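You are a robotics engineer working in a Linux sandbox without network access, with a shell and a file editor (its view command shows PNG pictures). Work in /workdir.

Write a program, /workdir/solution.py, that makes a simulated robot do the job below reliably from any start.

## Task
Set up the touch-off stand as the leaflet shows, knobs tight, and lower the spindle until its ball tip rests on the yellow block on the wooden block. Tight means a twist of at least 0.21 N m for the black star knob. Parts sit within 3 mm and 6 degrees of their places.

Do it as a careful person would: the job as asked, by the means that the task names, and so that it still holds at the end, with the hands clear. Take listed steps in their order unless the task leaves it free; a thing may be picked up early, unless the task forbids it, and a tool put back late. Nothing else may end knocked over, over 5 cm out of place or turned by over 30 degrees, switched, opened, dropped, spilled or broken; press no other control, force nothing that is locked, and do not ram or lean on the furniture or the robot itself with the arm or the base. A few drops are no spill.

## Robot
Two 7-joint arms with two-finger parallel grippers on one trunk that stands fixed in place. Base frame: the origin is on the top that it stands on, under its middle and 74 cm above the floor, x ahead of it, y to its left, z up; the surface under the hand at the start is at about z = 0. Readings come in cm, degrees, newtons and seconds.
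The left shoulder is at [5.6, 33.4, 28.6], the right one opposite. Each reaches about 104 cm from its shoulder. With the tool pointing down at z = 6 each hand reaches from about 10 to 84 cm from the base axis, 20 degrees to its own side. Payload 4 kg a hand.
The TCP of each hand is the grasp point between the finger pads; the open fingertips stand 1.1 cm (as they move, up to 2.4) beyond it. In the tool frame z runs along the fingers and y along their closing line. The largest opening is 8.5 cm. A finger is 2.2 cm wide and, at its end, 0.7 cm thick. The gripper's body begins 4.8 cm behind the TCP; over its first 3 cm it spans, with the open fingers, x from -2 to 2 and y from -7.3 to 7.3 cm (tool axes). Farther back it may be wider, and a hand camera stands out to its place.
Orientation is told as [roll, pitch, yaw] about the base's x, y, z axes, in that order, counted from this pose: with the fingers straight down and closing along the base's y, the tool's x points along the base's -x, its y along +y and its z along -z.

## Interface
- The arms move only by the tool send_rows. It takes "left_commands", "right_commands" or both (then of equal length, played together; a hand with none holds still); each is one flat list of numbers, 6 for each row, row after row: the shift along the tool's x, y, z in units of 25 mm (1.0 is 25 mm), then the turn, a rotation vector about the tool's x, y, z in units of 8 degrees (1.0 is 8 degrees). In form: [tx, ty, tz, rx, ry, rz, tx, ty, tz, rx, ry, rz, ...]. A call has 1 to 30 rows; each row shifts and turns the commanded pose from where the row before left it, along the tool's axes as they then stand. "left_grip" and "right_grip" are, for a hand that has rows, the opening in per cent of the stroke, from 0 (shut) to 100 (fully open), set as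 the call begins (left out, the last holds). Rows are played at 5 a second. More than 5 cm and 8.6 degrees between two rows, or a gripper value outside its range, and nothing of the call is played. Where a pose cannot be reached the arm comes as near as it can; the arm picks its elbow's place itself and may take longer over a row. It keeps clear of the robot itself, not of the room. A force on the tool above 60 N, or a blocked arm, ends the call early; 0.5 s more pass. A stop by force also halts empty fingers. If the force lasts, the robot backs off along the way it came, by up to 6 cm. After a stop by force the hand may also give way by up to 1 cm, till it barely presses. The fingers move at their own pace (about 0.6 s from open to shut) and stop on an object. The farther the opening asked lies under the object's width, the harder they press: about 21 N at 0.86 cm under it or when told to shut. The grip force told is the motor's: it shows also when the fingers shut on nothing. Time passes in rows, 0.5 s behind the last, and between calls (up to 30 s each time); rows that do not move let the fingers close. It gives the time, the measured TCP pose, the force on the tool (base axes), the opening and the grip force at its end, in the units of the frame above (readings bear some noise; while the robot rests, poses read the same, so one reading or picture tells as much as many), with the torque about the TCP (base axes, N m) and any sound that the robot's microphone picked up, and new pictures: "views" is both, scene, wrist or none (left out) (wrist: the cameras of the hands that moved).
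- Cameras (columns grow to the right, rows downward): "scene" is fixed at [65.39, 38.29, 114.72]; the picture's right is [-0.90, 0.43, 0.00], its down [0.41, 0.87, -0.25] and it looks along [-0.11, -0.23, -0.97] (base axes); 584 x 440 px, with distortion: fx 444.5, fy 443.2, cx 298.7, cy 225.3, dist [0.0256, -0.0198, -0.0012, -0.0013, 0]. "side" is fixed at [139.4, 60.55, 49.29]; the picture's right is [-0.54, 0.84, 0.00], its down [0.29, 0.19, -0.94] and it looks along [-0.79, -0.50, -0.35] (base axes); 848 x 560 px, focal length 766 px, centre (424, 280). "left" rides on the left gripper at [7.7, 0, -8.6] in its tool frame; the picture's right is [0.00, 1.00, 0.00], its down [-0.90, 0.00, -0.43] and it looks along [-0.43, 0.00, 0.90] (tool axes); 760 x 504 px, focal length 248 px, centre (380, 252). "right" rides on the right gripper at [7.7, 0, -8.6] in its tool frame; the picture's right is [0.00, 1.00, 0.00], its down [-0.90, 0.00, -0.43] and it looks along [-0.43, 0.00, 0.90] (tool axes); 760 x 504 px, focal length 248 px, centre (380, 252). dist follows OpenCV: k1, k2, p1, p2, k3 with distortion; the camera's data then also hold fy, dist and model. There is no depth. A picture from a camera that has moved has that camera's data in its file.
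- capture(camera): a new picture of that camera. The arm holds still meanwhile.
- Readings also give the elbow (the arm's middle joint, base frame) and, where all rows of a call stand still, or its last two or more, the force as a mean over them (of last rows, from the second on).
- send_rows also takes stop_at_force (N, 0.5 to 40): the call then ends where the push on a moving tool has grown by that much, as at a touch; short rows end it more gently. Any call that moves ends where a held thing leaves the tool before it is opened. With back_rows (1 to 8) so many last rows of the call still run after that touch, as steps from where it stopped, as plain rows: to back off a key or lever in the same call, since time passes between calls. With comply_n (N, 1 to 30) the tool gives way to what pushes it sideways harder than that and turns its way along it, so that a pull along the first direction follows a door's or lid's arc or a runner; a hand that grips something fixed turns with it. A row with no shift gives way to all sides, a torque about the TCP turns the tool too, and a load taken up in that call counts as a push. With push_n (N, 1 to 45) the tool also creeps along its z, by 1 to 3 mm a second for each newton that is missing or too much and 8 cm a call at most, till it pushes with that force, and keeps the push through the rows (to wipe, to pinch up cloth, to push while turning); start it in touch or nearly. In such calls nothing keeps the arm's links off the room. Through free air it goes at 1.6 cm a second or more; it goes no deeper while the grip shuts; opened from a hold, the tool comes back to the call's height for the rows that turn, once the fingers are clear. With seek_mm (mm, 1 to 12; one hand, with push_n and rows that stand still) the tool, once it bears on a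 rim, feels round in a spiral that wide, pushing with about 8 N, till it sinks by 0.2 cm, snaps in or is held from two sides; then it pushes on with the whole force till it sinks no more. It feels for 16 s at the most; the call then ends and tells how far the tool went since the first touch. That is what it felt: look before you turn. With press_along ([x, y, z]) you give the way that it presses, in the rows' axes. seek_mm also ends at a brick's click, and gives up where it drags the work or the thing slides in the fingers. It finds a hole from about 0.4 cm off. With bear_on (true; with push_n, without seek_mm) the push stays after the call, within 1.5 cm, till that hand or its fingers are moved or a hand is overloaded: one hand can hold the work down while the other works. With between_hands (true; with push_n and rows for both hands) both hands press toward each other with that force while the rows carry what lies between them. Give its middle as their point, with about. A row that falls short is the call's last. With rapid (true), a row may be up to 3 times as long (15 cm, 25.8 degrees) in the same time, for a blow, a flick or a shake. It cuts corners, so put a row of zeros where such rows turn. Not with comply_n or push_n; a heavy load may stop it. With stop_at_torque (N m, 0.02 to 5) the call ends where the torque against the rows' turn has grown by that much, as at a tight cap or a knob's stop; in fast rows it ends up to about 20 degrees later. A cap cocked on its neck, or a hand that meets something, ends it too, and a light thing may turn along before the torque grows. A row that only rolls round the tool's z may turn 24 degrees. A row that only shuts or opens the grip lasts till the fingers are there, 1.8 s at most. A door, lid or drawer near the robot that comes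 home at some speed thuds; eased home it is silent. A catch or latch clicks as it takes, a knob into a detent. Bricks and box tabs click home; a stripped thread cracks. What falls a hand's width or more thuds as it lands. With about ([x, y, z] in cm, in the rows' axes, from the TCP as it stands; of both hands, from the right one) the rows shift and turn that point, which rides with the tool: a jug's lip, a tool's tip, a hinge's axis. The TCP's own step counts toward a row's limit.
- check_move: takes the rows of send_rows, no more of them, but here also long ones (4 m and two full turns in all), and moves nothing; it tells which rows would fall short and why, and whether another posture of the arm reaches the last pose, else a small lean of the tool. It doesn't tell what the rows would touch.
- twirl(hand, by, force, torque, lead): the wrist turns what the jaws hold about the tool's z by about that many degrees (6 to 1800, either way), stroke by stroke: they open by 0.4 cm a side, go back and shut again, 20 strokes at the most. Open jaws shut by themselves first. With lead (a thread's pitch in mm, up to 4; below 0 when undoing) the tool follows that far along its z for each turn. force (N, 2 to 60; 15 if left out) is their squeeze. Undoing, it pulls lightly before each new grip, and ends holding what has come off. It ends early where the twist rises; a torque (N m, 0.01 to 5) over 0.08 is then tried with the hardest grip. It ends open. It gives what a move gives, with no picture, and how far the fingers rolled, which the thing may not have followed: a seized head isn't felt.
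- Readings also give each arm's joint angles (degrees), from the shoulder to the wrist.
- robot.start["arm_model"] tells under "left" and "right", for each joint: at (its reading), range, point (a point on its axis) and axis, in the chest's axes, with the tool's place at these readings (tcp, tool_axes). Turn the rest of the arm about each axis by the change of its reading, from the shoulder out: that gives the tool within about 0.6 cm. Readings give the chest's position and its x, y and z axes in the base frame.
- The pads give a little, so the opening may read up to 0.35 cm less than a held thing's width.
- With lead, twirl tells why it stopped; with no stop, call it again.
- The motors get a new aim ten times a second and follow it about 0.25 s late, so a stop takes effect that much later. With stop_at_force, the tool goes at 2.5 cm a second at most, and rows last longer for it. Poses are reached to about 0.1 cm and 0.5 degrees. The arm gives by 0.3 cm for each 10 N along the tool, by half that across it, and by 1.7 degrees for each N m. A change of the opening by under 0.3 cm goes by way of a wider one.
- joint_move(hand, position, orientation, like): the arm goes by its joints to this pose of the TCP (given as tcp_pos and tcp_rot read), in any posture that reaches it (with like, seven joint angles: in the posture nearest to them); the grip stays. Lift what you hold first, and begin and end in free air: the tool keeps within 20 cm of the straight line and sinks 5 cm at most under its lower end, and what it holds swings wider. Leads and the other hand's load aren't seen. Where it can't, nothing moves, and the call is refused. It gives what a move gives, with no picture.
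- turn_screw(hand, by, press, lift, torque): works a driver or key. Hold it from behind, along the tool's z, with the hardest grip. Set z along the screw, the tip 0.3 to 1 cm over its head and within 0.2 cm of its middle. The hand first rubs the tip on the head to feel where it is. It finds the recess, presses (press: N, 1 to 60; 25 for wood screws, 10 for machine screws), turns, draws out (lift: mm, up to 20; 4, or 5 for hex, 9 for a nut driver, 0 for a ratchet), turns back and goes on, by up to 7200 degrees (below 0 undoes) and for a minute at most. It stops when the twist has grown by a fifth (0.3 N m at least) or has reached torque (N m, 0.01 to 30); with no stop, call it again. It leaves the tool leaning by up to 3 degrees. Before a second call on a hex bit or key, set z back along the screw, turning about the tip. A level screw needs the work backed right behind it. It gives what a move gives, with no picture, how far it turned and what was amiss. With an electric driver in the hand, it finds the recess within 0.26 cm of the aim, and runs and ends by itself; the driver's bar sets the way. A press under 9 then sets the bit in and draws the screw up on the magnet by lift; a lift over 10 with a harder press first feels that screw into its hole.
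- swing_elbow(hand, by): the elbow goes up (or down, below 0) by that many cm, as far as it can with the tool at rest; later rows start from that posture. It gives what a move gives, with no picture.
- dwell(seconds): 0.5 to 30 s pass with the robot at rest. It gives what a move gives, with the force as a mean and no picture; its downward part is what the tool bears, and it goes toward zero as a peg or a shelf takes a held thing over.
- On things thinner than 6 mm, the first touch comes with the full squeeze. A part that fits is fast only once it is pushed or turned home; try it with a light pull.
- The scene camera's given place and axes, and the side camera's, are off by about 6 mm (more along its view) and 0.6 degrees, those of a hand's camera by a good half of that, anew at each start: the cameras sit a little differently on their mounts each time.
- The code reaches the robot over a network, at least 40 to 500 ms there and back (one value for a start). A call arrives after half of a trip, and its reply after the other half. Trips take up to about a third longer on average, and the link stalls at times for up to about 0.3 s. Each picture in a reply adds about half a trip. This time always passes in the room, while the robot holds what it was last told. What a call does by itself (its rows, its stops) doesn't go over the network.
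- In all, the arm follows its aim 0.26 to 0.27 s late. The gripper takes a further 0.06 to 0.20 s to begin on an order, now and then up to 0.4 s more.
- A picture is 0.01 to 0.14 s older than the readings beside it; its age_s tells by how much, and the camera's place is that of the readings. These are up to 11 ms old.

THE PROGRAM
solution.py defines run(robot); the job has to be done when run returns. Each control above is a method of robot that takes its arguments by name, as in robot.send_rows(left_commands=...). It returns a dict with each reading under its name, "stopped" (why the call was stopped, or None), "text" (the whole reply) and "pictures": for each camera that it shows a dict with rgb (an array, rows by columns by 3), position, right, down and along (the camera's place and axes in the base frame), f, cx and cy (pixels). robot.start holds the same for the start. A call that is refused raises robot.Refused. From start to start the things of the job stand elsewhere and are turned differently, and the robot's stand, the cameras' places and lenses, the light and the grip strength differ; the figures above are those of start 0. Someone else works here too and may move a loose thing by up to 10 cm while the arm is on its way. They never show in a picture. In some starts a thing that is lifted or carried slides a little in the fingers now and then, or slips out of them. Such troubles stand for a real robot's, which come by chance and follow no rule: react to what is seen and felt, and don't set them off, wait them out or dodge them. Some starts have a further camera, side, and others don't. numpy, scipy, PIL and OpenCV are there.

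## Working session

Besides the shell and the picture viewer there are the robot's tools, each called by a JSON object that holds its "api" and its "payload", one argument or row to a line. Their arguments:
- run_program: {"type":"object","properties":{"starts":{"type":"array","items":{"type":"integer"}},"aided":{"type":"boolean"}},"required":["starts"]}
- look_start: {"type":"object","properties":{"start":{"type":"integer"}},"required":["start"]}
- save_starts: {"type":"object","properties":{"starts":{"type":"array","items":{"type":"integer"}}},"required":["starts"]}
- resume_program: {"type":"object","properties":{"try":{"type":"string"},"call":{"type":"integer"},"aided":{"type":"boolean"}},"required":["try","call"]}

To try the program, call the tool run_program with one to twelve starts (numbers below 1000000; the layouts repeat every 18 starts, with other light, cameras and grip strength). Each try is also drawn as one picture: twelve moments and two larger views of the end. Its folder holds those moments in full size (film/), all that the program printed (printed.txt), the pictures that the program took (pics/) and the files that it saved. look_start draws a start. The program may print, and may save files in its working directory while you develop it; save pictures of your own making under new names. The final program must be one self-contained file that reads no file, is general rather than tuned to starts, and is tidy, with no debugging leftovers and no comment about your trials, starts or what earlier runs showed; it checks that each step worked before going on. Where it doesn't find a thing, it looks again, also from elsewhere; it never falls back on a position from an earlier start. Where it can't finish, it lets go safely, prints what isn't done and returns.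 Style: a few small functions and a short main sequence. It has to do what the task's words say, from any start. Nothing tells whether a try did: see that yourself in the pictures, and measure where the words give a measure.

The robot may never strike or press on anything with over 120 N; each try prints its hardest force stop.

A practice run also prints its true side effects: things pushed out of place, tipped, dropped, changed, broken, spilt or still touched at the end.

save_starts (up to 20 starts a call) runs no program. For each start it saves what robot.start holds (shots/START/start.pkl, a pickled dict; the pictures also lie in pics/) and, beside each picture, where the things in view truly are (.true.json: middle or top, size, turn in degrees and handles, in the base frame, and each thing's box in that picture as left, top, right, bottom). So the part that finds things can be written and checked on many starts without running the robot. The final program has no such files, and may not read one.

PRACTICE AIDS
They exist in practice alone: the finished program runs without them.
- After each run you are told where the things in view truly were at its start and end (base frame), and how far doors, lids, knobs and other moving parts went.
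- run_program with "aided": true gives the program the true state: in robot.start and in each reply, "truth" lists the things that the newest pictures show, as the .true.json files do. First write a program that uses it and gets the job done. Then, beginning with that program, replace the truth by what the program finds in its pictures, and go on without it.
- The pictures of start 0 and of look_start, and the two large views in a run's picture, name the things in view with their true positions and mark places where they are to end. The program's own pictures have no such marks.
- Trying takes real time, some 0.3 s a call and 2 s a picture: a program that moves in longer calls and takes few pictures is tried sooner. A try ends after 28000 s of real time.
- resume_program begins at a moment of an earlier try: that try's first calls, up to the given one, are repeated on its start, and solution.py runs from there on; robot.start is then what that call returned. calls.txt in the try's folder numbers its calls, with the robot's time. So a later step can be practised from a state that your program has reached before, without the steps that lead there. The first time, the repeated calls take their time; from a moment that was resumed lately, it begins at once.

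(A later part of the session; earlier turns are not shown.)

```bash
cd /workdir; cat src/a_geom.py src/b_models.py src/c_view.py
```

```text
"""Set up the touch-off stand as its leaflet shows.

Every thing has a model that is matched to the pictures by colour and then by its edges. Grips and arm postures are
chosen against these models. Lengths are in cm and angles in degrees; a pose is a 4 x 4 matrix in the base frame.
"""
import itertools
import warnings
from contextlib import contextmanager, suppress
from dataclasses import dataclass, field, replace
from operator import itemgetter

import cv2
import numpy as np
from numpy.linalg import inv, norm
from scipy.sparse.csgraph import dijkstra
from scipy.spatial.transform import Rotation

BOTH = (-1, 1)
RANDOM = np.random.default_rng(0)


class Trouble(Exception):
    """A step did not go as planned."""


class Slip(Trouble):
    """A part left the fingers."""


class Refusal(Trouble):
    """The robot would not make a move."""


# ---------------------------------------------------------------- poses and shapes


def shift(x=0.0, y=0.0, z=0.0):
    """Translations; the arguments may be arrays."""
    offset = np.stack(np.broadcast_arrays(x, y, z), -1)
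    pose = np.tile(np.eye(4), offset.shape[:-1] + (1, 1))
    pose[..., :3, 3] = offset
    return pose


def turn(axis, angle):
    """Rotations about 'x', 'y' or 'z'; the angle may be an array."""
    angle = np.radians(angle)
    i, j = {"x": (1, 2), "y": (2, 0), "z": (0, 1)}[axis]
    pose = np.tile(np.eye(4), np.shape(angle) + (1, 1))
    pose[..., i, i] = pose[..., j, j] = np.cos(angle)
    pose[..., j, i], pose[..., i, j] = np.sin(angle), -np.sin(angle)
    return pose


def motion(step):
    """The poses of steps, each a shift and a rotation vector."""
    pose = shift(*step[..., :3].T)
    pose[..., :3, :3] = Rotation.from_rotvec(step[..., 3:], degrees=True).as_matrix()
    return pose


def step_of(pose):
    return np.concatenate([pose[..., :3, 3], Rotation.from_matrix(pose[..., :3, :3]).as_rotvec(degrees=True)], -1)


def halfway(first, second):
    return first @ motion(step_of(inv(first) @ second) / 2)


def apply(pose, points):
    return points @ np.swapaxes(pose[..., :3, :3], -1, -2) + pose[..., None, :3, 3]


def unit(v):
    return v / np.maximum(norm(v, axis=-1, keepdims=True), 1e-9)


def tilt(z):
    """How far a unit vector with this upward part leans from straight up."""
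    return np.degrees(np.arccos(np.clip(z, -1, 1)))


def grid(*ranges):
    return np.stack(np.meshgrid(*ranges, indexing="ij"), -1).reshape(-1, len(ranges)).astype(float)


def slab(colour, z0, z1, a, b=None, r=None, x=0.0, y=0.0):
    """An upright prism with half sizes a, b and corner radius r; with a alone, a cylinder."""
    return colour, (x, y, z0, z1, a, a if b is None else b, a if r is None else r)


def outline(a, b, r, spacing):
    """Evenly spaced points and outward normals round a rounded rectangle."""
    angle = np.radians(np.r_[np.arange(0.01, 360, 4.999), 360.01])
    normal = np.c_[np.cos(angle), np.sin(angle)]
    point = np.sign(normal) * [a - r, b - r] + r * normal
    run = np.r_[0, np.cumsum(norm(np.diff(point, axis=0), axis=1))]
    at = np.linspace(0, run[-1], max(8, int(run[-1] / spacing)), endpoint=False)
    point = np.c_[np.interp(at, run, point[:, 0]), np.interp(at, run, point[:, 1])]
    return point, unit(point - np.clip(point, [r - a, r - b], [a - r, b - r]))


class Shape:
    """A solid made of prisms, painted in their order. A 'hole' is cut out; an 'any' prism has no set look."""

    def __init__(self, *slabs):
        self.colours = np.array([colour for colour, _ in slabs])
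        self.prisms = np.array([sizes for _, sizes in slabs], np.float32)
        self.hollow, self.painted = self.colours == "hole", ~np.isin(self.colours, ("hole", "any"))
        x, y, z0, z1, a, b, _ = self.prisms[~self.hollow].T
        self.low, self.high = np.min([x - a, y - b, z0], 1), np.max([x + a, y + b, z1], 1)
        self.middle, self.radius = (self.low + self.high) / 2, norm(self.high - self.low) / 2
        self.spacing = 0.1 + self.radius / 60
        ends = [np.vstack([self.rim(prism, z) for z in prism[2:4]]) for prism in self.prisms]
        self.hulls = [rims[:, :3] for rims, hollow in zip(ends, self.hollow) if not hollow]
        self.points = np.vstack(self.hulls)
        self.rims = np.vstack([rims[self.visible(rims, colour)] for rims, colour in zip(ends, self.colours)])

    def visible(self, rims, colour):
        """Which rim points make an edge: those on the surface that have no prism of their colour beside them."""
        beside = self.distances(rims[:, :3] + 0.03 * np.cross(rims[:, 3:], [0, 0, 1]))[:, self.colours == colour]
        return (abs(self.distance(rims[:, :3])) < 0.006) & (beside.min(1) > 0.002) & (colour != "any")

    def distances(self, points):
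        """Signed distance of points from each prism."""
        x, y, z0, z1, a, b, r = self.prisms.T
        px, py, pz = np.moveaxis(points.astype(np.float32), -1, 0)[..., None]
        dx, dy, dz = abs(px - x) - (a - r), abs(py - y) - (b - r), np.maximum(z0 - pz, pz - z1)
        side = np.sqrt(np.maximum(dx, 0) ** 2 + np.maximum(dy, 0) ** 2) + np.minimum(np.maximum(dx, dy), 0) - r
        return np.sqrt(np.maximum(side, 0) ** 2 + np.maximum(dz, 0) ** 2) + np.minimum(np.maximum(side, dz), 0)

    def distance(self, points):
        each = self.distances(points)
        return np.maximum(each[..., ~self.hollow].min(-1), -each[..., self.hollow].min(-1, initial=1e3))

    def boxes(self, points, margin):
        """Whether points lie within a margin of the shape's box."""
        return (abs(points - self.middle) < self.high - self.middle + margin).all(-1)

    def rim(self, prism, z):
        """Points and tangents round a prism's end, or round a hole's mouth."""
        x, y, _, _, a, b, r = prism
        z = np.clip(z, self.low[2], self.high[2])
        point, normal = outline(a, b, r, self.spacing)
        return np.c_[point + [x, y], np.full(len(point), z), -normal[:, 1], normal[:, 0], np.zeros(len(point))]

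    def edges(self, eye):
        """Points and tangents of the rims and side contours that can be seen from the eye."""
        rows = [self.rims]
        for (x, y, z0, z1, a, b, r), side in itertools.product(self.prisms[self.painted], BOTH):
            corner = np.zeros(2)
            for _ in range(2):
                ray = eye[:2] - [x, y] - corner
                angle = np.arctan2(ray[1], ray[0]) + side * np.arccos(min(1, r / norm(ray)))
                normal = np.array([np.cos(angle), np.sin(angle)])
                corner = np.sign(normal) * [a - r, b - r]
            heights = np.arange(z0 + self.spacing / 2, z1, self.spacing)
            rows.append(np.reshape([(*(corner + r * normal + [x, y]), z, 0, 0, 1) for z in heights], (-1, 6)))
        rows = np.vstack(rows)
        sight = rows[:, None, :3] + unit(eye - rows[:, None, :3]) * np.geomspace(0.1, self.radius, 16)[:, None]
        return rows[self.distance(sight).min(1) > -0.012]

    def cast(self, eyes, count):
        """Rays from each eye at and around the shape: a point on each, and its colour ('around' for a near miss)."""
        pad = 0.5 + self.radius / 12
        spread = np.arange(count)[:, None] * [0.8192, 0.6710, 0.5497] % 1
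        aims = self.low - pad + spread * (self.high - self.low + 2 * pad)
        rays = unit(aims - eyes[:, None])
        points = aims - rays * (((aims - self.middle) * rays).sum(-1, keepdims=True) + self.radius)
        nearest = np.inf
        for _ in range(20):
            gap = np.clip(self.distance(points), 0, self.radius)
            points, nearest = points + rays * gap[..., None], np.minimum(nearest, gap)
        touched = (self.distances(points) < 0.06) & ~self.hollow
        colours = self.colours[len(self.colours) - 1 - touched[..., ::-1].argmax(-1)]
        hit = nearest < 0.05
        return np.where(hit[..., None], points, aims), np.where(hit, colours, np.where(nearest > 0.07, "around", "any"))

    def balls(self):
        """Balls (x, y, z, radius, margin) that fill the shape's box."""
        cells = np.ceil((self.high - self.low) / 1.8)
        size = (self.high - self.low) / cells
        centres = self.low + size * (grid(*map(np.arange, cells)) + 0.5)
        return np.c_[centres, np.tile([norm(size) / 2.5, 0], (len(centres), 1))]

    def moved(self, pose, axes, steps):
        """The pose after steps along and about the axes of another pose, laid through the shape's middle."""
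        pivot = axes.copy()
        pivot[:3, 3] = apply(pose, self.middle[None])[0]
        return pivot @ motion(steps) @ inv(pivot) @ pose


# ---------------------------------------------------------------- the things of the job

PLATE_TOP, PIN_X, POST_X, POST_TOP = 1.4, 4.7, 8.8, 11.75
STAND = Shape(
    slab("plate", 0, PLATE_TOP, 13.5, 6, 0.2),
    slab("yellow", PLATE_TOP - 0.02, PLATE_TOP + 0.003, 6.05, 0.7, 0.02, y=-4.95),
    *[slab("white", PLATE_TOP - 0.02, PLATE_TOP, 0.43, x=12.3 * i, y=4.8 * j) for i in BOTH for j in BOTH],
    *[slab("any", PLATE_TOP, PLATE_TOP + 1.3, 0.42, x=PIN_X * i) for i in BOTH],
    *[slab("cream", PLATE_TOP, POST_TOP, 1.2, x=POST_X * i) for i in BOTH],
    *[slab("steel", POST_TOP, POST_TOP + 1.2, 0.59, x=POST_X * i) for i in BOTH],
    *[slab("steel", POST_TOP, POST_TOP + 2.55, 0.35, x=POST_X * i) for i in BOTH])
HOLDER = Shape(slab("white", 0, 0.6, 4.15, 3, 0.3), slab("white", 0.6, 8, 2.65), slab("hole", 1, 10, 1.95))
LEAFLET = Shape(slab("any", -7, -0.1, 21, 14.85, 0.02), slab("white", -0.1, 0, 21, 14.85, 0.02))
WOOD = Shape(slab("wood", 0, 3.6, 6, 2.7, 0.2), slab("steel", 3.6, 4.1, 5.98, 2.68, 0.2),
             slab("wood", 3.5, 3.6, 3.08, 2.08, 0.05), slab("hole", 3.6, 6, 3.08, 2.08, 0.05),
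             *[slab("hole", -2, 6, 0.48, x=PIN_X * i) for i in BOTH])
YELLOW = Shape(slab("yellow", 0, 1.73, 3, 2, 0.6), slab("any", 1.7, 2.39, 2.6, 1.6, 0.45),
               slab("yellow", 2.38, 2.39, 2.6, 1.6, 0.45), slab("yellow", 2.39, 2.394, 2.15, 1.2, 0.5),
               slab("yellow", 2.394, 2.398, 1.92, 0.97, 0.3))
BRIDGE = Shape(slab("blue", 0, 1.6, 10.28, 2.68, 0.2), slab("hole", -2, 4, 2.2),
               *[slab("hole", -2, 4, 0.66, x=POST_X * i) for i in BOTH])
BUSHING = Shape(slab("yellow", 0, 2.2, 2.13), slab("yellow", 2.2, 3.1, 2.52), slab("hole", -2, 5, 1.88),
                slab("hole", 2.95, 5, 2.04))
KNOB = Shape(slab("brass", 0, 1.3, 0.9), slab("black", 1.3, 2.3, 1.36), slab("hole", -1, 0.4, 0.42),
             *[slab("black", 1.3, 2.3, 0.44, x=x, y=y) for x, y in 1.16 * turn("z", range(0, 360, 60))[:, :2, 0]])
SPINDLE = Shape(slab("red", 0.05, 0.58, 0.3), slab("any", 0.5, 2.2, 0.1), slab("black", 2.2, 3.25, 0.81),
                slab("any", 3.25, 4.2, 1.25), slab("steel", 4.2, 11.17, 1.8), slab("red", 9.8, 10.58, 1.82),
                slab("black", 11.17, 12.72, 1.81))


POLE = [(Shape(slab("any", 0, 5, 5.6), slab("any", 5, 12, 4), slab("any", 7.3, 10.2, 8.7, 2.7, 1, x=-1.5)), shift()),
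        (Shape(slab("any", 0, 80, 2.6)), shift(z=10) @ turn("y", -10.5))]
UPRIGHT, ON_END, ON_SIDE, INVERTED = turn("y", 0), turn("y", 90), turn("x", 90), turn("y", 180)


def resting(shape, *turns):
    """Poses of the shape, turned in these ways, that lie on the plane z = 0 with its middle over the origin."""
    return np.array([shift(*-apply(way, shape.middle[None])[0, :2], -apply(way, shape.points)[:, 2].min()) @ way
                     for way in turns])


@dataclass(eq=False)
class Thing:
    name: str
    shape: Shape
    colours: str  # the colours to look for
    rests: np.ndarray  # the ways it can lie; each needs no fewer turnings than the one before
    holds: list = ()  # where to grip it: a frame with y along the closing line, the width there, and a cost
    symmetry: int = 2  # so many turns about its z look alike
    seat: np.ndarray = None  # its place on the stand
    entry: float = 0  # how far over its seat it may first touch
    fall: float = 0  # how far over its seat it is let go
    play: float = 0.25  # and by how much more it may be
    lean: float = 40  # how far from straight down the hand may lean there
    pose: np.ndarray = None  # None while it is not known where it is
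    seated: bool = False
    jams: int = 0  # how often it has not come home in the present grip
    searches: int = 0  # how often the whole table was searched for it in vain
    last: np.ndarray = None  # where it was when it was lost
    missed: list = field(default_factory=list)  # places where it seemed to be and was not

    def middle(self, pose=None):
        return apply(self.pose if pose is None else pose, self.shape.middle[None])[..., 0, :]

    def covers(self, point):
        """Whether a point lies in the thing or hard by it."""
        return self.pose is not None and self.shape.boxes(apply(inv(self.pose), point[None]), 1.1)[0]

    def lose(self):
        self.last, self.pose = self.middle(), None

    def dismiss(self):
        """Lose the thing, and be wary of seeing it at this place again."""
        self.missed.append(self.middle())
        self.lose()

    def doubt(self, pose):
        """How much less a sighting counts if it is an unusual one, or one that has misled before."""
        at, tumbled = self.middle(pose), pose[2, :3] @ self.rests[0, 2, :3] < 0.7
        misled = 0.15 * sum(norm(at - spot) < 3 for spot in self.missed)
        if self.last is None:
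            return misled + 0.1 * tumbled
        return misled + 0.03 * tumbled + 0.07 * (at[2] > POST_TOP) + np.clip(norm((at - self.last)[:2]) / 300 - 0.06, 0, 0.12)

    def alike(self):
        return turn("z", np.arange(self.symmetry) * 360 / self.symmetry)

    def nearest(self, pose, wanted):
        """Of the poses that look like this one, the nearest to the wanted one."""
        return min(pose @ self.alike(), key=lambda each: norm((each - wanted)[:3, :3]))


def parts_in_order():
    """The loose parts in the leaflet's order."""
    def knob(name, x):
        return Thing(name, KNOB, "black brass", resting(KNOB, UPRIGHT, *turn("y", [65, 90]) @ turn("z", 30), INVERTED),
                     [(shift(z=1.85), 3.1, 0), (shift(z=0.4), 1.8, 4), (shift(z=1.8) @ turn("x", 35), 3.3, 20)], 24,
                     shift(x, 0, 13.4), entry=1, fall=0.75, play=0.5, lean=1)

    return [
        Thing("wooden block", WOOD, "wood", resting(WOOD, UPRIGHT, ON_END, ON_SIDE, INVERTED),
              [(shift(z=2.9), 5.4, 0), (shift(1.8, 0, 2.9), 5.4, 0.3), (shift(z=2.05) @ ON_SIDE, 4.1, 4)], 2,
              shift(z=PLATE_TOP), entry=1.3),
        Thing("yellow block", YELLOW, "yellow", resting(YELLOW, UPRIGHT, ON_SIDE, ON_END, INVERTED),
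              [(shift(z=1.35), 4, 0), (shift(z=1.35) @ turn("z", 90), 6, 0)], 2, shift(z=5), entry=0.5),
        Thing("bridge", BRIDGE, "blue", resting(BRIDGE, UPRIGHT),
              [(shift(z=0.95), 5.36, 0), (shift(2, 0, 0.95), 5.36, 0.6)], 2, shift(z=11.8), entry=2.6),
        knob("first knob", -POST_X), knob("second knob", POST_X),
        Thing("bushing", BUSHING, "yellow", resting(BUSHING, UPRIGHT, turn("y", 80), INVERTED),
              [(shift(z=2.65), 5.05, 0), (shift(z=0.8), 4.26, 4)], 24, shift(z=11.2), entry=2.2, fall=0.7, play=0.7),
        Thing("spindle", SPINDLE, "red", resting(SPINDLE, ON_END, INVERTED),
              [(shift(z=9.2), 3.6, 0), (shift(z=10.6), 3.6, 1), (shift(z=6.4), 3.6, 4)], 24,
              shift(z=7.4), entry=7, lean=100)]
# ---------------------------------------------------------------- seeing

# The ranges of hue, saturation and log brightness (against the table's) in which each colour lies.
COLOURS = {"table": [(-175, -125, 0.115, 0.32, -1.1, 3)], "blue": [(110, 165, 0.25, 3, -3, 3)],
           "yellow": [(-100, -63, 0.36, 3, -3, 3)], "wood": [(-54, -25, 0.3, 0.9, -3, 3)],
           "red": [(-18, 8, 0.45, 3, -3, 3)], "plate": [(-22, 10, 0.11, 0.33, -3, 3)],
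           "cream": [(-88, -58, 0.16, 0.29, -0.5, 3)], "steel": [(-180, 180, 0, 0.09, -3, 3)],
           "white": [(-180, 180, 0, 0.13, 0, 3)], "brass": [(-100, -63, 0.36, 3, -3, 3), (-180, 180, 0, 0.4, 0.45, 3)],
           "black": [(-180, 180, 0, 0.1, -4, -0.1), (-180, 180, 0, 0.3, -4, -1.5)]}
GREY = np.array([0.17, 0.1, 0], np.float32)  # a neutral tone against the table's green


def camera_pose(picture):
    return np.vstack([np.transpose([picture[key] for key in ("right", "down", "along", "position")]), [0, 0, 0, 1]])


class View:
    """A picture with its camera's pose. Pixels that show the robot's balls (rows of x, y, z, radius) are left out."""

    def __init__(self, picture, pose, balls):
        self.pose = pose
        self.focal = np.array([picture["f"], picture.get("fy", picture["f"])])
        self.centre = np.array([picture["cx"], picture["cy"]]) - 0.5
        rgb = np.ascontiguousarray(picture["rgb"][..., :3], np.uint8)
        if "dist" in picture:
            lens = np.vstack([np.c_[np.diag(self.focal), self.centre], [0, 0, 1]])
            rgb = cv2.undistort(rgb, lens, np.array(picture["dist"], float))
        self.rgb = cv2.GaussianBlur(rgb.astype(np.float32), (0, 0), 0.6)
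        self.clear = cv2.copyMakeBorder(np.ones_like(rgb[4:-4, 4:-4, 0]), 4, 4, 4, 4, cv2.BORDER_CONSTANT)
        ring = outline(1, 1, 1, 0.5)[0]
        for *centre, radius in balls:
            ray = unit(centre - self.pose[:3, 3])
            across = unit(np.cross(ray, self.pose[:3, 0] + 0.01))
            self.cover(self.clear, centre + (radius * 1.1 + 0.1) * ring @ [across, np.cross(ray, across)])
        self.likeness = self.sort_colours()

    def sort_colours(self):
        """For each colour, how much each pixel is like it. The greenest large part of the table is the standard."""
        red, green, blue = np.moveaxis(np.log(self.rgb + 4), 2, 0)
        tone = np.dstack([red - green, blue - green, green])
        at = self.pixels(grid(range(6, 90, 2), range(-42, 42, 2), [0]))
        sample = tone[at][self.clear[at] > 0]
        if len(sample) < 60:
            sample = np.array([[-0.14, -0.15, 4.75]], np.float32)
        greenness = sample[:, :2].sum(1)
        tone -= np.median(sample[abs(greenness - np.quantile(greenness, 0.25, method="lower")) < 0.07], 0) + GREY
        u, v, light = np.moveaxis(tone, 2, 0)
        hue, strength = np.degrees(np.arctan2(v, u)), np.hypot(u, v)
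        return {colour: np.max([1 - abs(hue - hue.clip(h0, h1)) * strength / 3.5 - abs(light - light.clip(l0, l1)) / 0.35
                                - abs(strength - strength.clip(s0, s1)) / (0.05 + s0 / 4)
                                for h0, h1, s0, s1, l0, l1 in ranges], 0, initial=0) for colour, ranges in COLOURS.items()}

    def cover(self, mask, points):
        """Blank the outline of these points in a mask."""
        points = points[apply(inv(self.pose), points)[:, 2] > 1]
        if len(points) > 2:
            cv2.fillConvexPoly(mask, cv2.convexHull(self.project(points).round().astype(np.int32)), 0)

    def project(self, points, mount=np.eye(4)):
        seen = apply(inv(self.pose @ mount), points)
        at = seen[..., :2] / np.maximum(seen[..., 2:], 0.5) * self.focal + self.centre
        return np.where(seen[..., 2:] > 0.5, at, -99)

    def pixels(self, points):
        """Row and column of each point; those outside the picture fall on its blanked border."""
        at = np.clip(self.project(points) + 0.5, 0, np.array(self.clear.shape[::-1]) - 1).astype(int)
        return at[..., 1], at[..., 0]

    def match(self, shape, pose, mount, reach):
        """Edge points of the shape, the nearest strong edge within reach (cm) across each, and that direction."""
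        edges = shape.edges((inv(pose) @ self.pose @ mount)[:3, 3])
        at = self.project(apply(pose, edges[:, :3]), mount)
        across = unit(self.project(apply(pose, edges[:, :3] + 0.02 * edges[:, 3:]), mount) - at)[:, ::-1] * [1, -1]
        reach = max(1.6, reach * self.focal[0] / norm(pose[:3, 3] - self.pose[:3, 3]))
        steps = np.arange(-reach - 1, reach + 1.01, 1 / 3)
        line = (at[:, None] + across[:, None] * steps[:, None]).astype(np.float32)
        shown = cv2.remap(self.clear, line, None, cv2.INTER_NEAREST).all(1)
        colours = cv2.remap(self.rgb, line, None, cv2.INTER_CUBIC)
        slope = norm(colours[:, 4:] - colours[:, :-4], axis=2)
        before, here, after = slope[:, :-2], slope[:, 1:-1], slope[:, 2:]
        merit = here * (here > before) * (here >= after) * (here > 5) * np.exp(-(steps[3:-3] / reach) ** 2)
        offset = steps[3:-3] + (before - after) / np.minimum(6 * (before - 2 * here + after), -1e-6)
        offset = offset[np.arange(len(at)), merit.argmax(1)]
        good = shown & (merit.max(1) > 0)
        return edges[good, :3], (at + across * offset[:, None])[good], across[good], reach, shown.sum()


class Pattern:
    """Scores poses of a shape, from -1 to 1, by the colours that a view shows on and around it."""

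    def __init__(self, shape, view, mask):
        self.shape, self.view, self.mask = shape, view, mask
        self.least = 0.35 if shape is LEAFLET else 0.75  # the share that has to show for a full score
        colours, like = sorted(set(shape.colours[shape.painted])), view.likeness
        self.labels = np.array(colours + ["around"])
        ground = np.max([like[colour] for colour in ("table", "plate", "blue") if colour not in colours], 0)
        around = ground - np.max([like[colour] for colour in colours], 0)
        self.evidence = np.array([like[colour] - ground for colour in colours] + [around]) * mask

    def scores(self, poses, count=240):
        """Scores for rows of poses; each row is taken to show the side that its first pose shows."""
        points, colours = self.shape.cast((inv(poses[:, 0]) @ self.view.pose)[:, :3, 3], count)
        member = colours[..., None] == self.labels
        weight = (member / np.sqrt(member.sum(1, keepdims=True) + 8)).sum(2)
        weight = np.stack([weight * ~member[..., -1], weight * member[..., -1]], -1)
        weight /= weight.sum(1, keepdims=True) + 1e-9
        at = self.view.pixels(apply(poses, points[:, None]))
        seen, shown = self.evidence[(member.argmax(2)[:, None], *at)] @ weight, self.mask[at] @ weight
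        return seen / np.maximum(shown, self.least) @ [0.6, 0.4]

    def settle(self, pose, slack, axes=np.eye(4)):
        """The score and the best pose within about slack along and about the axes."""
        for scale in (1, 0.5, 0.25, 0.12):
            steps = np.vstack([np.zeros(6), RANDOM.normal(size=(300, 6)) * slack * scale])
            scores = self.scores(self.shape.moved(pose, axes, steps)[None], 600)[0]
            pose = self.shape.moved(pose, axes, steps[np.argsort(-scores)[:5]].mean(0))
        return scores.max(), pose

    def spots(self, colours, low, high, count):
        """The places that show most of the colours with bare ground around, on the level from corner low to high."""
        def blurred(labels, scale):
            values = self.evidence[np.isin(self.labels, labels)].max(0, initial=0)[self.view.pixels(spots)]
            width = scale * float(np.sort(self.shape.high - self.shape.low)[1])
            return cv2.GaussianBlur(values.reshape(len(xs), len(ys)), (0, 0), width, borderType=cv2.BORDER_CONSTANT)

        xs, ys = (np.arange(low[k], high[k], 0.5) for k in (0, 1))
        spots = grid(xs, ys, [low[2]])
        shown = (blurred(colours.split(), 0.67) * (blurred("around", 1.7) + 0.05)).ravel()
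        for _ in range(count):
            if shown.max() > 0.015:
                yield spots[shown.argmax(), :2]
                shown[norm(spots - spots[shown.argmax()], axis=1) < self.shape.radius + 1] = 0

    def search(self, rests, spots, level):
        """Scores and poses of the ways to lie on a level that suit each of the spots best."""
        rests = np.vstack([rests, turn("z", 180) @ rests[abs(rests[:, 2, 2]) < 0.99]])
        ways = (turn("z", range(0, 180, 15))[:, None] @ rests).reshape(-1, 4, 4)
        reach = self.shape.radius / 2
        offsets = np.vstack([[0, 0], grid(*[np.linspace(-reach, reach, 8)] * 2)])
        for spot in spots:
            poses = shift(*(spot + offsets).T, level) @ ways[:, None]
            scores = self.scores(poses).reshape(-1, len(rests), len(offsets))
            for k in np.flatnonzero(scores.max((0, 2)) > max(0.2, scores.max() - 0.15)):
                yaw, at = np.unravel_index(scores[:, k].argmax(), scores[:, k].shape)
                yield self.settle(poses[yaw * len(rests) + k, at], np.array([reach / 4] * 2 + [0, 0, 0, 7]))


def fit(shape, pose, views, slack, axes=np.eye(4), mount_slack=(0,) * 6, reach=0.3):
    """Fit a pose, and perhaps the camera's mount, to the edges in the views.

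    slack says how far the shape may shift along and turn about the axes. Returns the pose, the change of the mount
    and the share of the edges that were met."""
    slack, x = np.r_[slack, mount_slack], np.zeros(12)
    free = np.flatnonzero(slack)

    def placed(x):
        return shape.moved(pose, axes, x[:6] * slack[:6]), motion(x[6:] * slack[6:])

    def misses(x):
        body, mount = placed(x)
        return np.concatenate([((view.project(apply(body, points), mount) - at) * across).sum(1)
                               for view, (points, at, across, _, _) in zip(views, matches)])

    for reach in np.geomspace(reach, 0.08, 7):
        matches = [view.match(shape, *placed(x), reach) for view in views]
        width = np.concatenate([np.full(len(match[0]), match[3] / 3) for match in matches])
        for _ in range(3):
            miss = misses(x)
            rate = np.transpose([(misses(x + 1e-4 * np.eye(12)[k]) - miss) / 1e-4 for k in free])
            weight = 0.05 / (width ** 2 + miss ** 2)
            x[free] -= np.linalg.solve(rate.T * weight @ rate + np.eye(len(free)), rate.T @ (weight * miss) + x[free])
    return *placed(x), (abs(misses(x)) < 0.8).sum() / (sum(match[4] for match in matches) + 10)
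```

```bash
cd /workdir; cat src/d_arm.py src/e_room.py
```

```text
# ---------------------------------------------------------------- the arms

UPPER_ARM, FOREARM, HAND = 42.08, 31.44, 30.95
LIMITS = np.array([168, 120, 168, 142, 168, 113, 168])
SWIVELS = np.array([0, -20, 20, -45, 45])
DOWN = turn("y", 180)  # the tool with its fingers straight down
STROKE = 8.5
LINK_BALLS = np.array([(0, 0, -back, 6, 1.5) for back in np.linspace(0, 28, 5)])
ARM_SHAPES = [Shape(slab("any", -28.6, 0, 5.5)), Shape(slab("any", -UPPER_ARM - 6, 6, 7)),
              Shape(slab("any", -FOREARM, 6, 7)), Shape(slab("any", -HAND, -16, 6.5), slab("any", -16, 2.5, 9))]


def fingertip(width):
    """How far the fingertips stand beyond the TCP at this opening."""
    return np.sqrt(5.75 ** 2 - (3.7 - (STROKE - width) / 2) ** 2) - 3.3


def hand_balls(width, opening):
    """Balls (x, y, z, radius, margin) that fill the hand, with its fingers anywhere from the opening to the width."""
    y, z = opening / 2, fingertip(width)
    half = [(x, y + 0.35, z - back, 0.35, 0.1) for x in (-0.8, 0, 0.8) for back in (0.3, 1.1)]
    half += [(x, y + 0.65, z - back, 0.65, 0.1) for x in (-0.5, 0.5) for back in (2, 3.1)]
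    half += [(x, *at, 1.2, 0.3) for x in (-0.7, 0.7) for at in np.linspace((y + 1.7, z - 4.9), (5.5, -9.2), 4)]
    half += [(x, *at, 0.55, 0.05) for x in (-1.3, 0, 1.3)
             for at in np.linspace((width / 2 + 0.77, z - 4.45), (1.32, -7.75), 7)[:4]]
    half += [(0, 2, -6.8, 2, 0.3), (0, 2, -9, 2.1, 0.3), (5.5, 2.3, -14.5, 2.4, 0.6)]
    middle = [(0, 0, -6.8, 2, 0.3), (-3.7, 0, -9, 1.9, 0.4), (-3.7, 0, -11, 1.9, 0.4), (8.2, 0, -9.6, 1.8, 0.5),
              (5.5, 0, -11.5, 1.6, 0.5), (0, 0, -12.5, 4.1, 0.5), (0, 0, -16, 4.1, 0.5), (0, 0, -20, 4.8, 1),
              (0, 0, -25, 5.5, 1), (0, 0, -HAND, 6, 1)]
    return np.vstack([half, np.multiply(half, [1, -1, 1, 1, 1]), middle])


def carried(poses, balls):
    """The balls as they lie at each of the poses."""
    centres = apply(poses, balls[:, :3])
    return np.concatenate([centres, np.broadcast_to(balls[:, 3:], centres.shape[:-1] + (2,))], -1)


def swing(pose):
    """The angles about z, y and z of a rotation; of the two answers, both, the second with a negative middle angle."""
    sign = np.reshape(BOTH[::-1], (2,) + (1,) * (pose.ndim - 2))
    return np.degrees(np.stack([np.arctan2(sign * pose[..., 1, 2], sign * pose[..., 0, 2]),
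                                sign * np.arccos(np.clip(pose[..., 2, 2], -1, 1)),
                                np.arctan2(sign * pose[..., 2, 1], -sign * pose[..., 2, 0])], -1))


@dataclass
class Grip:
    pose: np.ndarray  # of the tool, in the part's frame
    width: float
    opening: float  # of the fingers as they come and go

    def balls(self, ease=0.0):
        """The hand's balls, with their margins eased by so much."""
        return hand_balls(self.width, self.opening) - [0, 0, 0, 0, ease]


class Arm:
    """One arm: its model, its latest readings and the calls that move it."""

    def __init__(self, robot, side):
        self.robot, self.side, self.reply = robot, side, robot.start
        self.shoulder = np.array([6, 33 if side == "left" else -33, 28.57])
        self.signs = np.array([-1, 1, 1, 1, 1, 1, 1] if side == "left" else [1, 1, -1, 1, -1, 1, -1])
        self.mount = inv(self.pose) @ camera_pose(robot.start["pictures"][side])  # how the hand's camera sits
        self.calibrated = False
        self.shunned = []  # postures that it found no way to
        self.part = self.grip = None  # what it holds, and how

    def read(self, name):
        return np.array(self.reply[f"{self.side}_{name}"], float)

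    @property
    def pose(self):
        roll, pitch, yaw = self.read("tcp_rot")
        return shift(*self.read("tcp_pos")) @ turn("z", yaw) @ turn("y", pitch) @ turn("x", roll) @ DOWN

    @property
    def joints(self):
        return self.read("joint angles") * self.signs

    @property
    def opening(self):
        return float(np.clip(self.read("grip_width"), 0, STROKE))

    def chain(self, joints):
        """The poses of elbow, wrist and tool for postures."""
        a, b, c, d, e, f, g = np.moveaxis(joints, -1, 0)
        elbow = shift(*self.shoulder) @ turn("z", a) @ turn("y", b) @ turn("z", c) @ shift(z=UPPER_ARM)
        wrist = elbow @ turn("y", d) @ shift(z=FOREARM)
        return elbow, wrist, wrist @ turn("z", e) @ turn("y", f) @ turn("z", g + 180) @ shift(z=HAND)

    def links(self, joints):
        """The balls of upper arm and forearm for postures."""
        return np.concatenate([carried(end, LINK_BALLS) for end in self.chain(joints)[:2]], -2)

    def solids(self, joints):
        return list(zip(ARM_SHAPES, (shift(*self.shoulder), *self.chain(joints))))

    def parked(self):
        """A posture high up and close to the arm's base."""
        return np.array([-12 * np.sign(self.shoulder[1]), -10, 0, 55, 0, 108, np.clip(self.joints[6], -150, 150)])

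    def postures(self, poses):
        """For each tool pose and each swivel of the elbow the joint angles, or NaN where out of reach."""
        wrist = (poses[..., :3, 3] - HAND * poses[..., :3, 2] - self.shoulder)[..., None, :]
        span = norm(wrist, axis=-1)
        bend = tilt((span ** 2 - UPPER_ARM ** 2 - FOREARM ** 2) / (2 * UPPER_ARM * FOREARM))
        lift = tilt((span ** 2 + UPPER_ARM ** 2 - FOREARM ** 2) / (2 * UPPER_ARM * span))
        upper = (turn("z", np.degrees(np.arctan2(wrist[..., 1], wrist[..., 0]))) @ turn("y", tilt(wrist[..., 2] / span))
                 @ turn("z", SWIVELS) @ turn("y", -lift))
        first = swing(upper)
        last = swing(np.swapaxes(upper @ turn("y", bend), -1, -2) @ (poses @ turn("z", 180))[..., None, :, :])
        first, last = np.where(abs(first[0, ..., 2:]) < 90, *first), np.where(abs(last[0, ..., :1]) < 90, *last)
        joints = np.concatenate([first, np.broadcast_to(bend[..., None], first.shape[:-1] + (1,)), last], -1)
        return np.where((abs(joints) < LIMITS).all(-1, keepdims=True) & (bend[..., None] > 14), joints, np.nan)

    def balls(self):
        """The balls of the whole arm as it stands."""
        column = [(*self.shoulder[:2], z, 6, 0) for z in np.arange(3, 42, 5)]
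        hand = carried(self.pose, hand_balls(self.opening, self.opening))
        return np.vstack([column, self.links(self.joints), hand])

    def hold(self, part, grip, pose):
        """Note that a part is held, at this pose as far as the pads leave it free to lie so."""
        slide = step_of(inv(pose @ grip.pose) @ self.pose) * [1, 0, 1, 0, 1, 0]
        self.part, self.grip = part, replace(grip, pose=grip.pose @ motion(slide))
        part.pose = self.pose @ inv(self.grip.pose)

    def call(self, control, **arguments):
        """Use a control. Returns whether it was stopped."""
        try:
            self.reply = getattr(self.robot, control)(**arguments)
        except self.robot.Refused as refusal:
            raise Refusal(f"the {self.side} arm could not move: {refusal}") from refusal
        if self.part and ("left the tool" in (self.reply["stopped"] or "") or self.opening < 1):
            part, self.part = self.part, None
            part.lose()
            raise Slip(f"the {part.name} left the fingers")
        if self.part:
            self.part.pose = self.pose @ inv(self.grip.pose)
        return bool(self.reply["stopped"])

    def rows(self, rows, **options):
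        flat = np.ravel(np.divide(rows, [2.5, 2.5, 2.5, 8, 8, 8])).tolist()
        return self.call("send_rows", **{f"{self.side}_commands": flat}, **options)

    def fingers(self, opening):
        self.rows(np.zeros((1, 6)), **{f"{self.side}_grip": min(100.0, float(opening) / STROKE * 100)})

    def slide(self, goal, pace=2.0, **options):
        """Go straight to a pose, by so many cm a row. Returns whether the hand was stopped on its way."""
        step = step_of(inv(self.pose) @ goal)
        count = int(np.clip(max(norm(step[:3]) / pace, norm(step[3:]) / 4) + 1, 2, 30))
        poses = motion(np.linspace(0, 1, count + 1)[:, None] * step)
        if self.rows(step_of(inv(poses[:-1]) @ poses[1:]), **options):
            return True
        if norm(self.pose[:3, 3] - goal[:3, 3]) > 1:
            raise Trouble(f"the {self.side} arm fell short")
        return False

    def swing_to(self, joints):
        tool = self.chain(joints)[2]
        with warnings.catch_warnings(action="ignore"):
            angles = Rotation.from_matrix((tool @ DOWN)[:3, :3]).as_euler("xyz", degrees=True)
        if self.call("joint_move", hand=self.side, position=tool[:3, 3].tolist(), orientation=angles.tolist(),
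                     like=(joints * self.signs).tolist()):
            raise Trouble(f"the {self.side} arm met something on its way")


# ---------------------------------------------------------------- the room: what is where

FLAT = np.array([0.3, 0.3, 0, 0, 0, 3])  # slack of a thing that lies on a level
ASKEW = np.array([0.5, 0.5, 0.5, 8, 8, 8])  # and of one that may lean on something
FAINT, LIKELY, SURE = 0.38, 0.5, 0.66  # merits of a sighting
MERIT = itemgetter(0)


class Room:
    """The robot and all that is known about the things around it."""

    def __init__(self, robot):
        self.robot, self.arms = robot, [Arm(robot, "left"), Arm(robot, "right")]
        self.cameras = [camera for camera in ("left", "right", "scene", "side") if camera in robot.start["pictures"]]
        self.stand = Thing("stand", STAND, "plate", resting(STAND, UPRIGHT))
        self.leaflet = Thing("leaflet", LEAFLET, "white", (shift(z=13.47) @ turn("x", 60))[None])
        self.parts = parts_in_order()
        self.table = np.array([[-12, -75, 0.0], [112, 75, 0]])  # two corners
        self.wall = []

    def solids(self, *without):
        things = [thing for thing in (self.stand, self.leaflet, *self.parts) if thing.pose is not None]
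        holder = [(HOLDER, self.stand.pose @ shift(21.55, -3.55))] if self.stand in things else []
        return [(thing.shape, thing.pose) for thing in things if thing not in without] + holder + POLE

    def loose(self, *without):
        return [part for part in self.parts if part.pose is not None and not part.seated and part not in without]

    def other(self, arm):
        return self.arms[arm is self.arms[0]]

    def obstacles(self, arm, *without):
        """What an arm has to keep clear of while the other one is parked."""
        other = self.other(arm)
        return self.solids(arm.part, *without) + arm.solids(arm.joints)[:1] + other.solids(other.parked())

    def clearance(self, balls, solids, limit=3.0):
        """The gap of each ball, less its margin, to the table, the wall and the solids."""
        centres, size = balls[..., :3].astype(np.float32), balls[..., 3] + balls[..., 4]
        gap = np.minimum(centres[..., 2] - size, limit)
        for shape, pose in solids + self.wall:
            local = apply(inv(pose).astype(np.float32), centres)
            near = shape.boxes(local, (size + gap)[..., None].clip(0))
            gap[near] = np.minimum(gap[near], shape.distance(local[near]) - size[near])
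        return gap

    def space(self, points, *without):
        """How far points are from the things, the wall and the arms' bases."""
        solids = self.solids(*without) + self.wall + [arm.solids(arm.joints)[0] for arm in self.arms]
        return np.min([shape.distance(apply(inv(pose), points)) for shape, pose in solids], 0)

    def hidden(self, eyes, point):
        """How far the line of sight from each eye to a point runs through things that do not lie at the point."""
        line = np.linspace(eyes, np.broadcast_to(point, eyes.shape), 24)[:-1]
        return sum((shape.distance(apply(inv(pose), line)) < 0.6).sum(0) for shape, pose in self.solids()
                   if not shape.boxes(apply(inv(pose), point[None]), 0)[0] or shape is STAND)

    def view(self, camera, picture=None, depth=np.inf):
        """A new picture or the given one, with the robot left out as far as it is nearer than the depth."""
        picture = picture or self.robot.capture(camera=camera)["pictures"][camera]
        pose = next((arm.pose @ arm.mount for arm in self.arms if arm.side == camera), camera_pose(picture))
        balls = np.vstack([arm.balls() for arm in self.arms])[:, :4]
        return View(picture, pose, balls[norm(balls[:, :3] - pose[:3, 3], axis=1) < depth])

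    def mask(self, view, thing, level):
        """The pixels over the table that show neither the robot nor another known thing that rises above the level."""
        beyond = np.ones_like(view.clear)
        view.cover(beyond, grid(*np.linspace(*self.table, 30).T[:2], [0]))
        mask = view.clear * (1 - beyond)
        for shape, pose in self.solids(thing):
            for hull in shape.hulls:
                points = apply(pose, hull)
                if points[:, 2].max() > level + 0.002:
                    view.cover(mask, points)
        return mask

    def levels(self, thing):
        """Opposite corners of each level that the thing could lie on."""
        levels = [self.table]
        wood, yellow, bridge = self.parts[:3]
        for base, bare in ((self.stand, True), (wood, wood.seated and not yellow.seated), (bridge, bridge.seated)):
            if bare and thing.holds:
                top = apply(base.pose, base.shape.hulls[1 if base is wood else 0])
                levels.append(np.array([[*top[:, :2].min(0), top[:, 2].max()], top.max(0)]))
        return levels


def over(point, low, high):
    """Whether a point lies over the level with these corners."""
    return ((point > low - 0.3) & (point < high + 0.3))[:2].all()


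def refine(pattern, pose, slack, axes=np.eye(4)):
    """Fit a pose to the edges in the pattern's view. Returns its merit, by edges and colours, and the pose."""
    pose, _, share = fit(pattern.shape, pose, [pattern.view], slack, axes)
    return (share + pattern.scores(pose[None, None], 900)[0, 0]) / 2, pose


def sightings(room, thing, view):
    """Merit and pose of the likeliest sightings of a thing in a view."""
    for low, high in room.levels(thing):
        pattern = Pattern(thing.shape, view, room.mask(view, thing, low[2]))
        raised = [0, 0, thing.middle(thing.rests[0])[2] * (thing is not room.stand)]
        spots = pattern.spots(thing.colours, low + raised, high, 1 if low[2] else 3)
        found = [(score - thing.doubt(pose), pose) for score, pose in pattern.search(thing.rests, spots, low[2])]
        for score, pose in sorted(found, key=MERIT)[-2:]:
            if score > 0.3 and over(thing.middle(pose), low, high):
                merit, pose = refine(pattern, pose, FLAT)
                yield merit - thing.doubt(pose), pose


def find(room, things, views, least=LIKELY):
    """Search the views for those things whose places are not known. Of two at one spot, the better sighting wins."""
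    def claim(least):
        for merit, thing, pose in sorted(found, key=MERIT, reverse=True):
            if merit > least and thing.pose is None and not any(other.covers(thing.middle(pose)) for other in things):
                thing.pose = pose

    found = []
    for view, thing in itertools.product(views, sorted(things, key=lambda thing: thing.shape is KNOB)):
        if thing.pose is None:
            found += [(merit, thing, pose) for merit, pose in sightings(room, thing, view)]
            claim(SURE + 0.04)
    claim(least)


def recognise(room, part, view, thorough):
    """Merit and pose of a part about where it should be in a close view, and how much of that place shows."""
    points = apply(part.pose, part.shape.points)
    level = max([0] + [low[2] for low, high in room.levels(part)
                       if low[2] < points[:, 2].min() + 0.6 and over(part.middle(), low, high)])
    pattern = Pattern(part.shape, view, room.mask(view, part, level))
    shown = pattern.mask[view.pixels(points)].mean()
    found = [refine(pattern, part.pose, FLAT) if shown > 0.3 else (0, part.pose)]
    if shown > 0.3 and (thorough or found[0][0] < SURE):
        spots = [part.middle()[:2], *pattern.spots(part.colours, part.middle() - [4, 4, 0], part.middle() + 4, 1)]
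        starts = sorted(pattern.search(part.rests, spots, level), key=MERIT)[-4:]
        found += [refine(pattern, pose, FLAT) for _, pose in starts]
    merit, pose = max(found, key=lambda each: each[0] - part.doubt(each[1]))
    if thorough and part.shape is KNOB:
        merit, pose = max([(merit, pose)] + [refine(pattern, pose @ spin, FLAT) for spin in part.alike()[1:4]], key=MERIT)
    if thorough and shown > 0.3 and merit < SURE + 0.1:
        better, askew = refine(pattern, pattern.settle(pose, ASKEW)[1], ASKEW)
        if better > merit + 0.08 and apply(askew, part.shape.points)[:, 2].min() > level - 0.25:
            merit, pose = better, askew
    return merit, pose, shown


def study(room, part, view):
    """Bring up to date what is known of a part and its neighbours; the part should be about where it was."""
    place, merit = part.middle(), 0
    for each in [other for other in room.loose(part) if norm(other.middle() - place) < 22] + [part]:
        merit, pose, shown = recognise(room, each, view, each is part)
        if merit > LIKELY:
            each.pose = pose
        elif shown > 0.85 or each is part:
            each.lose()
    find(room, room.parts, [view])
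    if part.pose is None:
        part.missed.append(place)
    if merit <= LIKELY:
        raise Trouble(f"the {part.name} is not where it seemed to be")


def find_leaflet(room, views):
    """The leaflet stands somewhere behind the stand; all views vote on where."""
    places = np.vstack([[0, 28], grid(range(-22, 23, 2), range(16, 43, 2))])
    poses = room.stand.pose @ shift(*places.T) @ turn("z", range(-40, 41, 5))[:, None] @ room.leaflet.rests
    patterns = [Pattern(LEAFLET, view, room.mask(view, room.leaflet, 0)) for view in views]
    guess = poses.reshape(-1, 4, 4)[sum(pattern.scores(poses, 500) for pattern in patterns).argmax()]
    found = [refine(pattern, pattern.settle(guess, FLAT * 2)[1], FLAT) for pattern in patterns]
    room.leaflet.pose = max([(FAINT, None), *found], key=MERIT)[1]


def measure_leaflet(room, views):
    """Fit the leaflet to its edges in all of the views at once, from several guesses."""
    guesses = LEAFLET.moved(room.leaflet.pose, np.eye(4), RANDOM.normal(size=(14, 6)) * [1.5, 1.5, 0, 0, 0, 3])
    found = [fit(LEAFLET, guess, views, FLAT * 5, reach=2.5)[::-2] for guess in guesses]
    room.leaflet.pose = max([(LIKELY, room.leaflet.pose), *found], key=MERIT)[1]


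def measure_table(room, views):
    """Find the table's edges by its colour. The wall stands along the edge behind the stand."""
    def corners(views):
        spots = grid(range(-14, 125), range(-80, 80), [0])
        green = np.any([(view.likeness["table"] * view.clear)[view.pixels(spots)] > 0.7 for view in views], 0)
        green = cv2.morphologyEx(green.reshape(139, 160).astype(np.uint8), cv2.MORPH_OPEN, np.ones((5, 5)))
        return np.quantile(np.vstack([spots[green.ravel() > 0], [0, 0, 0]]), [0.003, 0.997], axis=0)

    room.table, behind = corners(views), np.round(room.stand.pose[:3, 1])
    edge = max((corners(views[:2]) @ behind).max(), (room.table @ behind).max() - 3)
    facing = turn("z", np.degrees(np.arctan2(behind[1], behind[0])))
    room.wall = [(Shape(slab("any", 0, 200, 10, 200, 1)), facing @ shift(edge + 10.5))]
```

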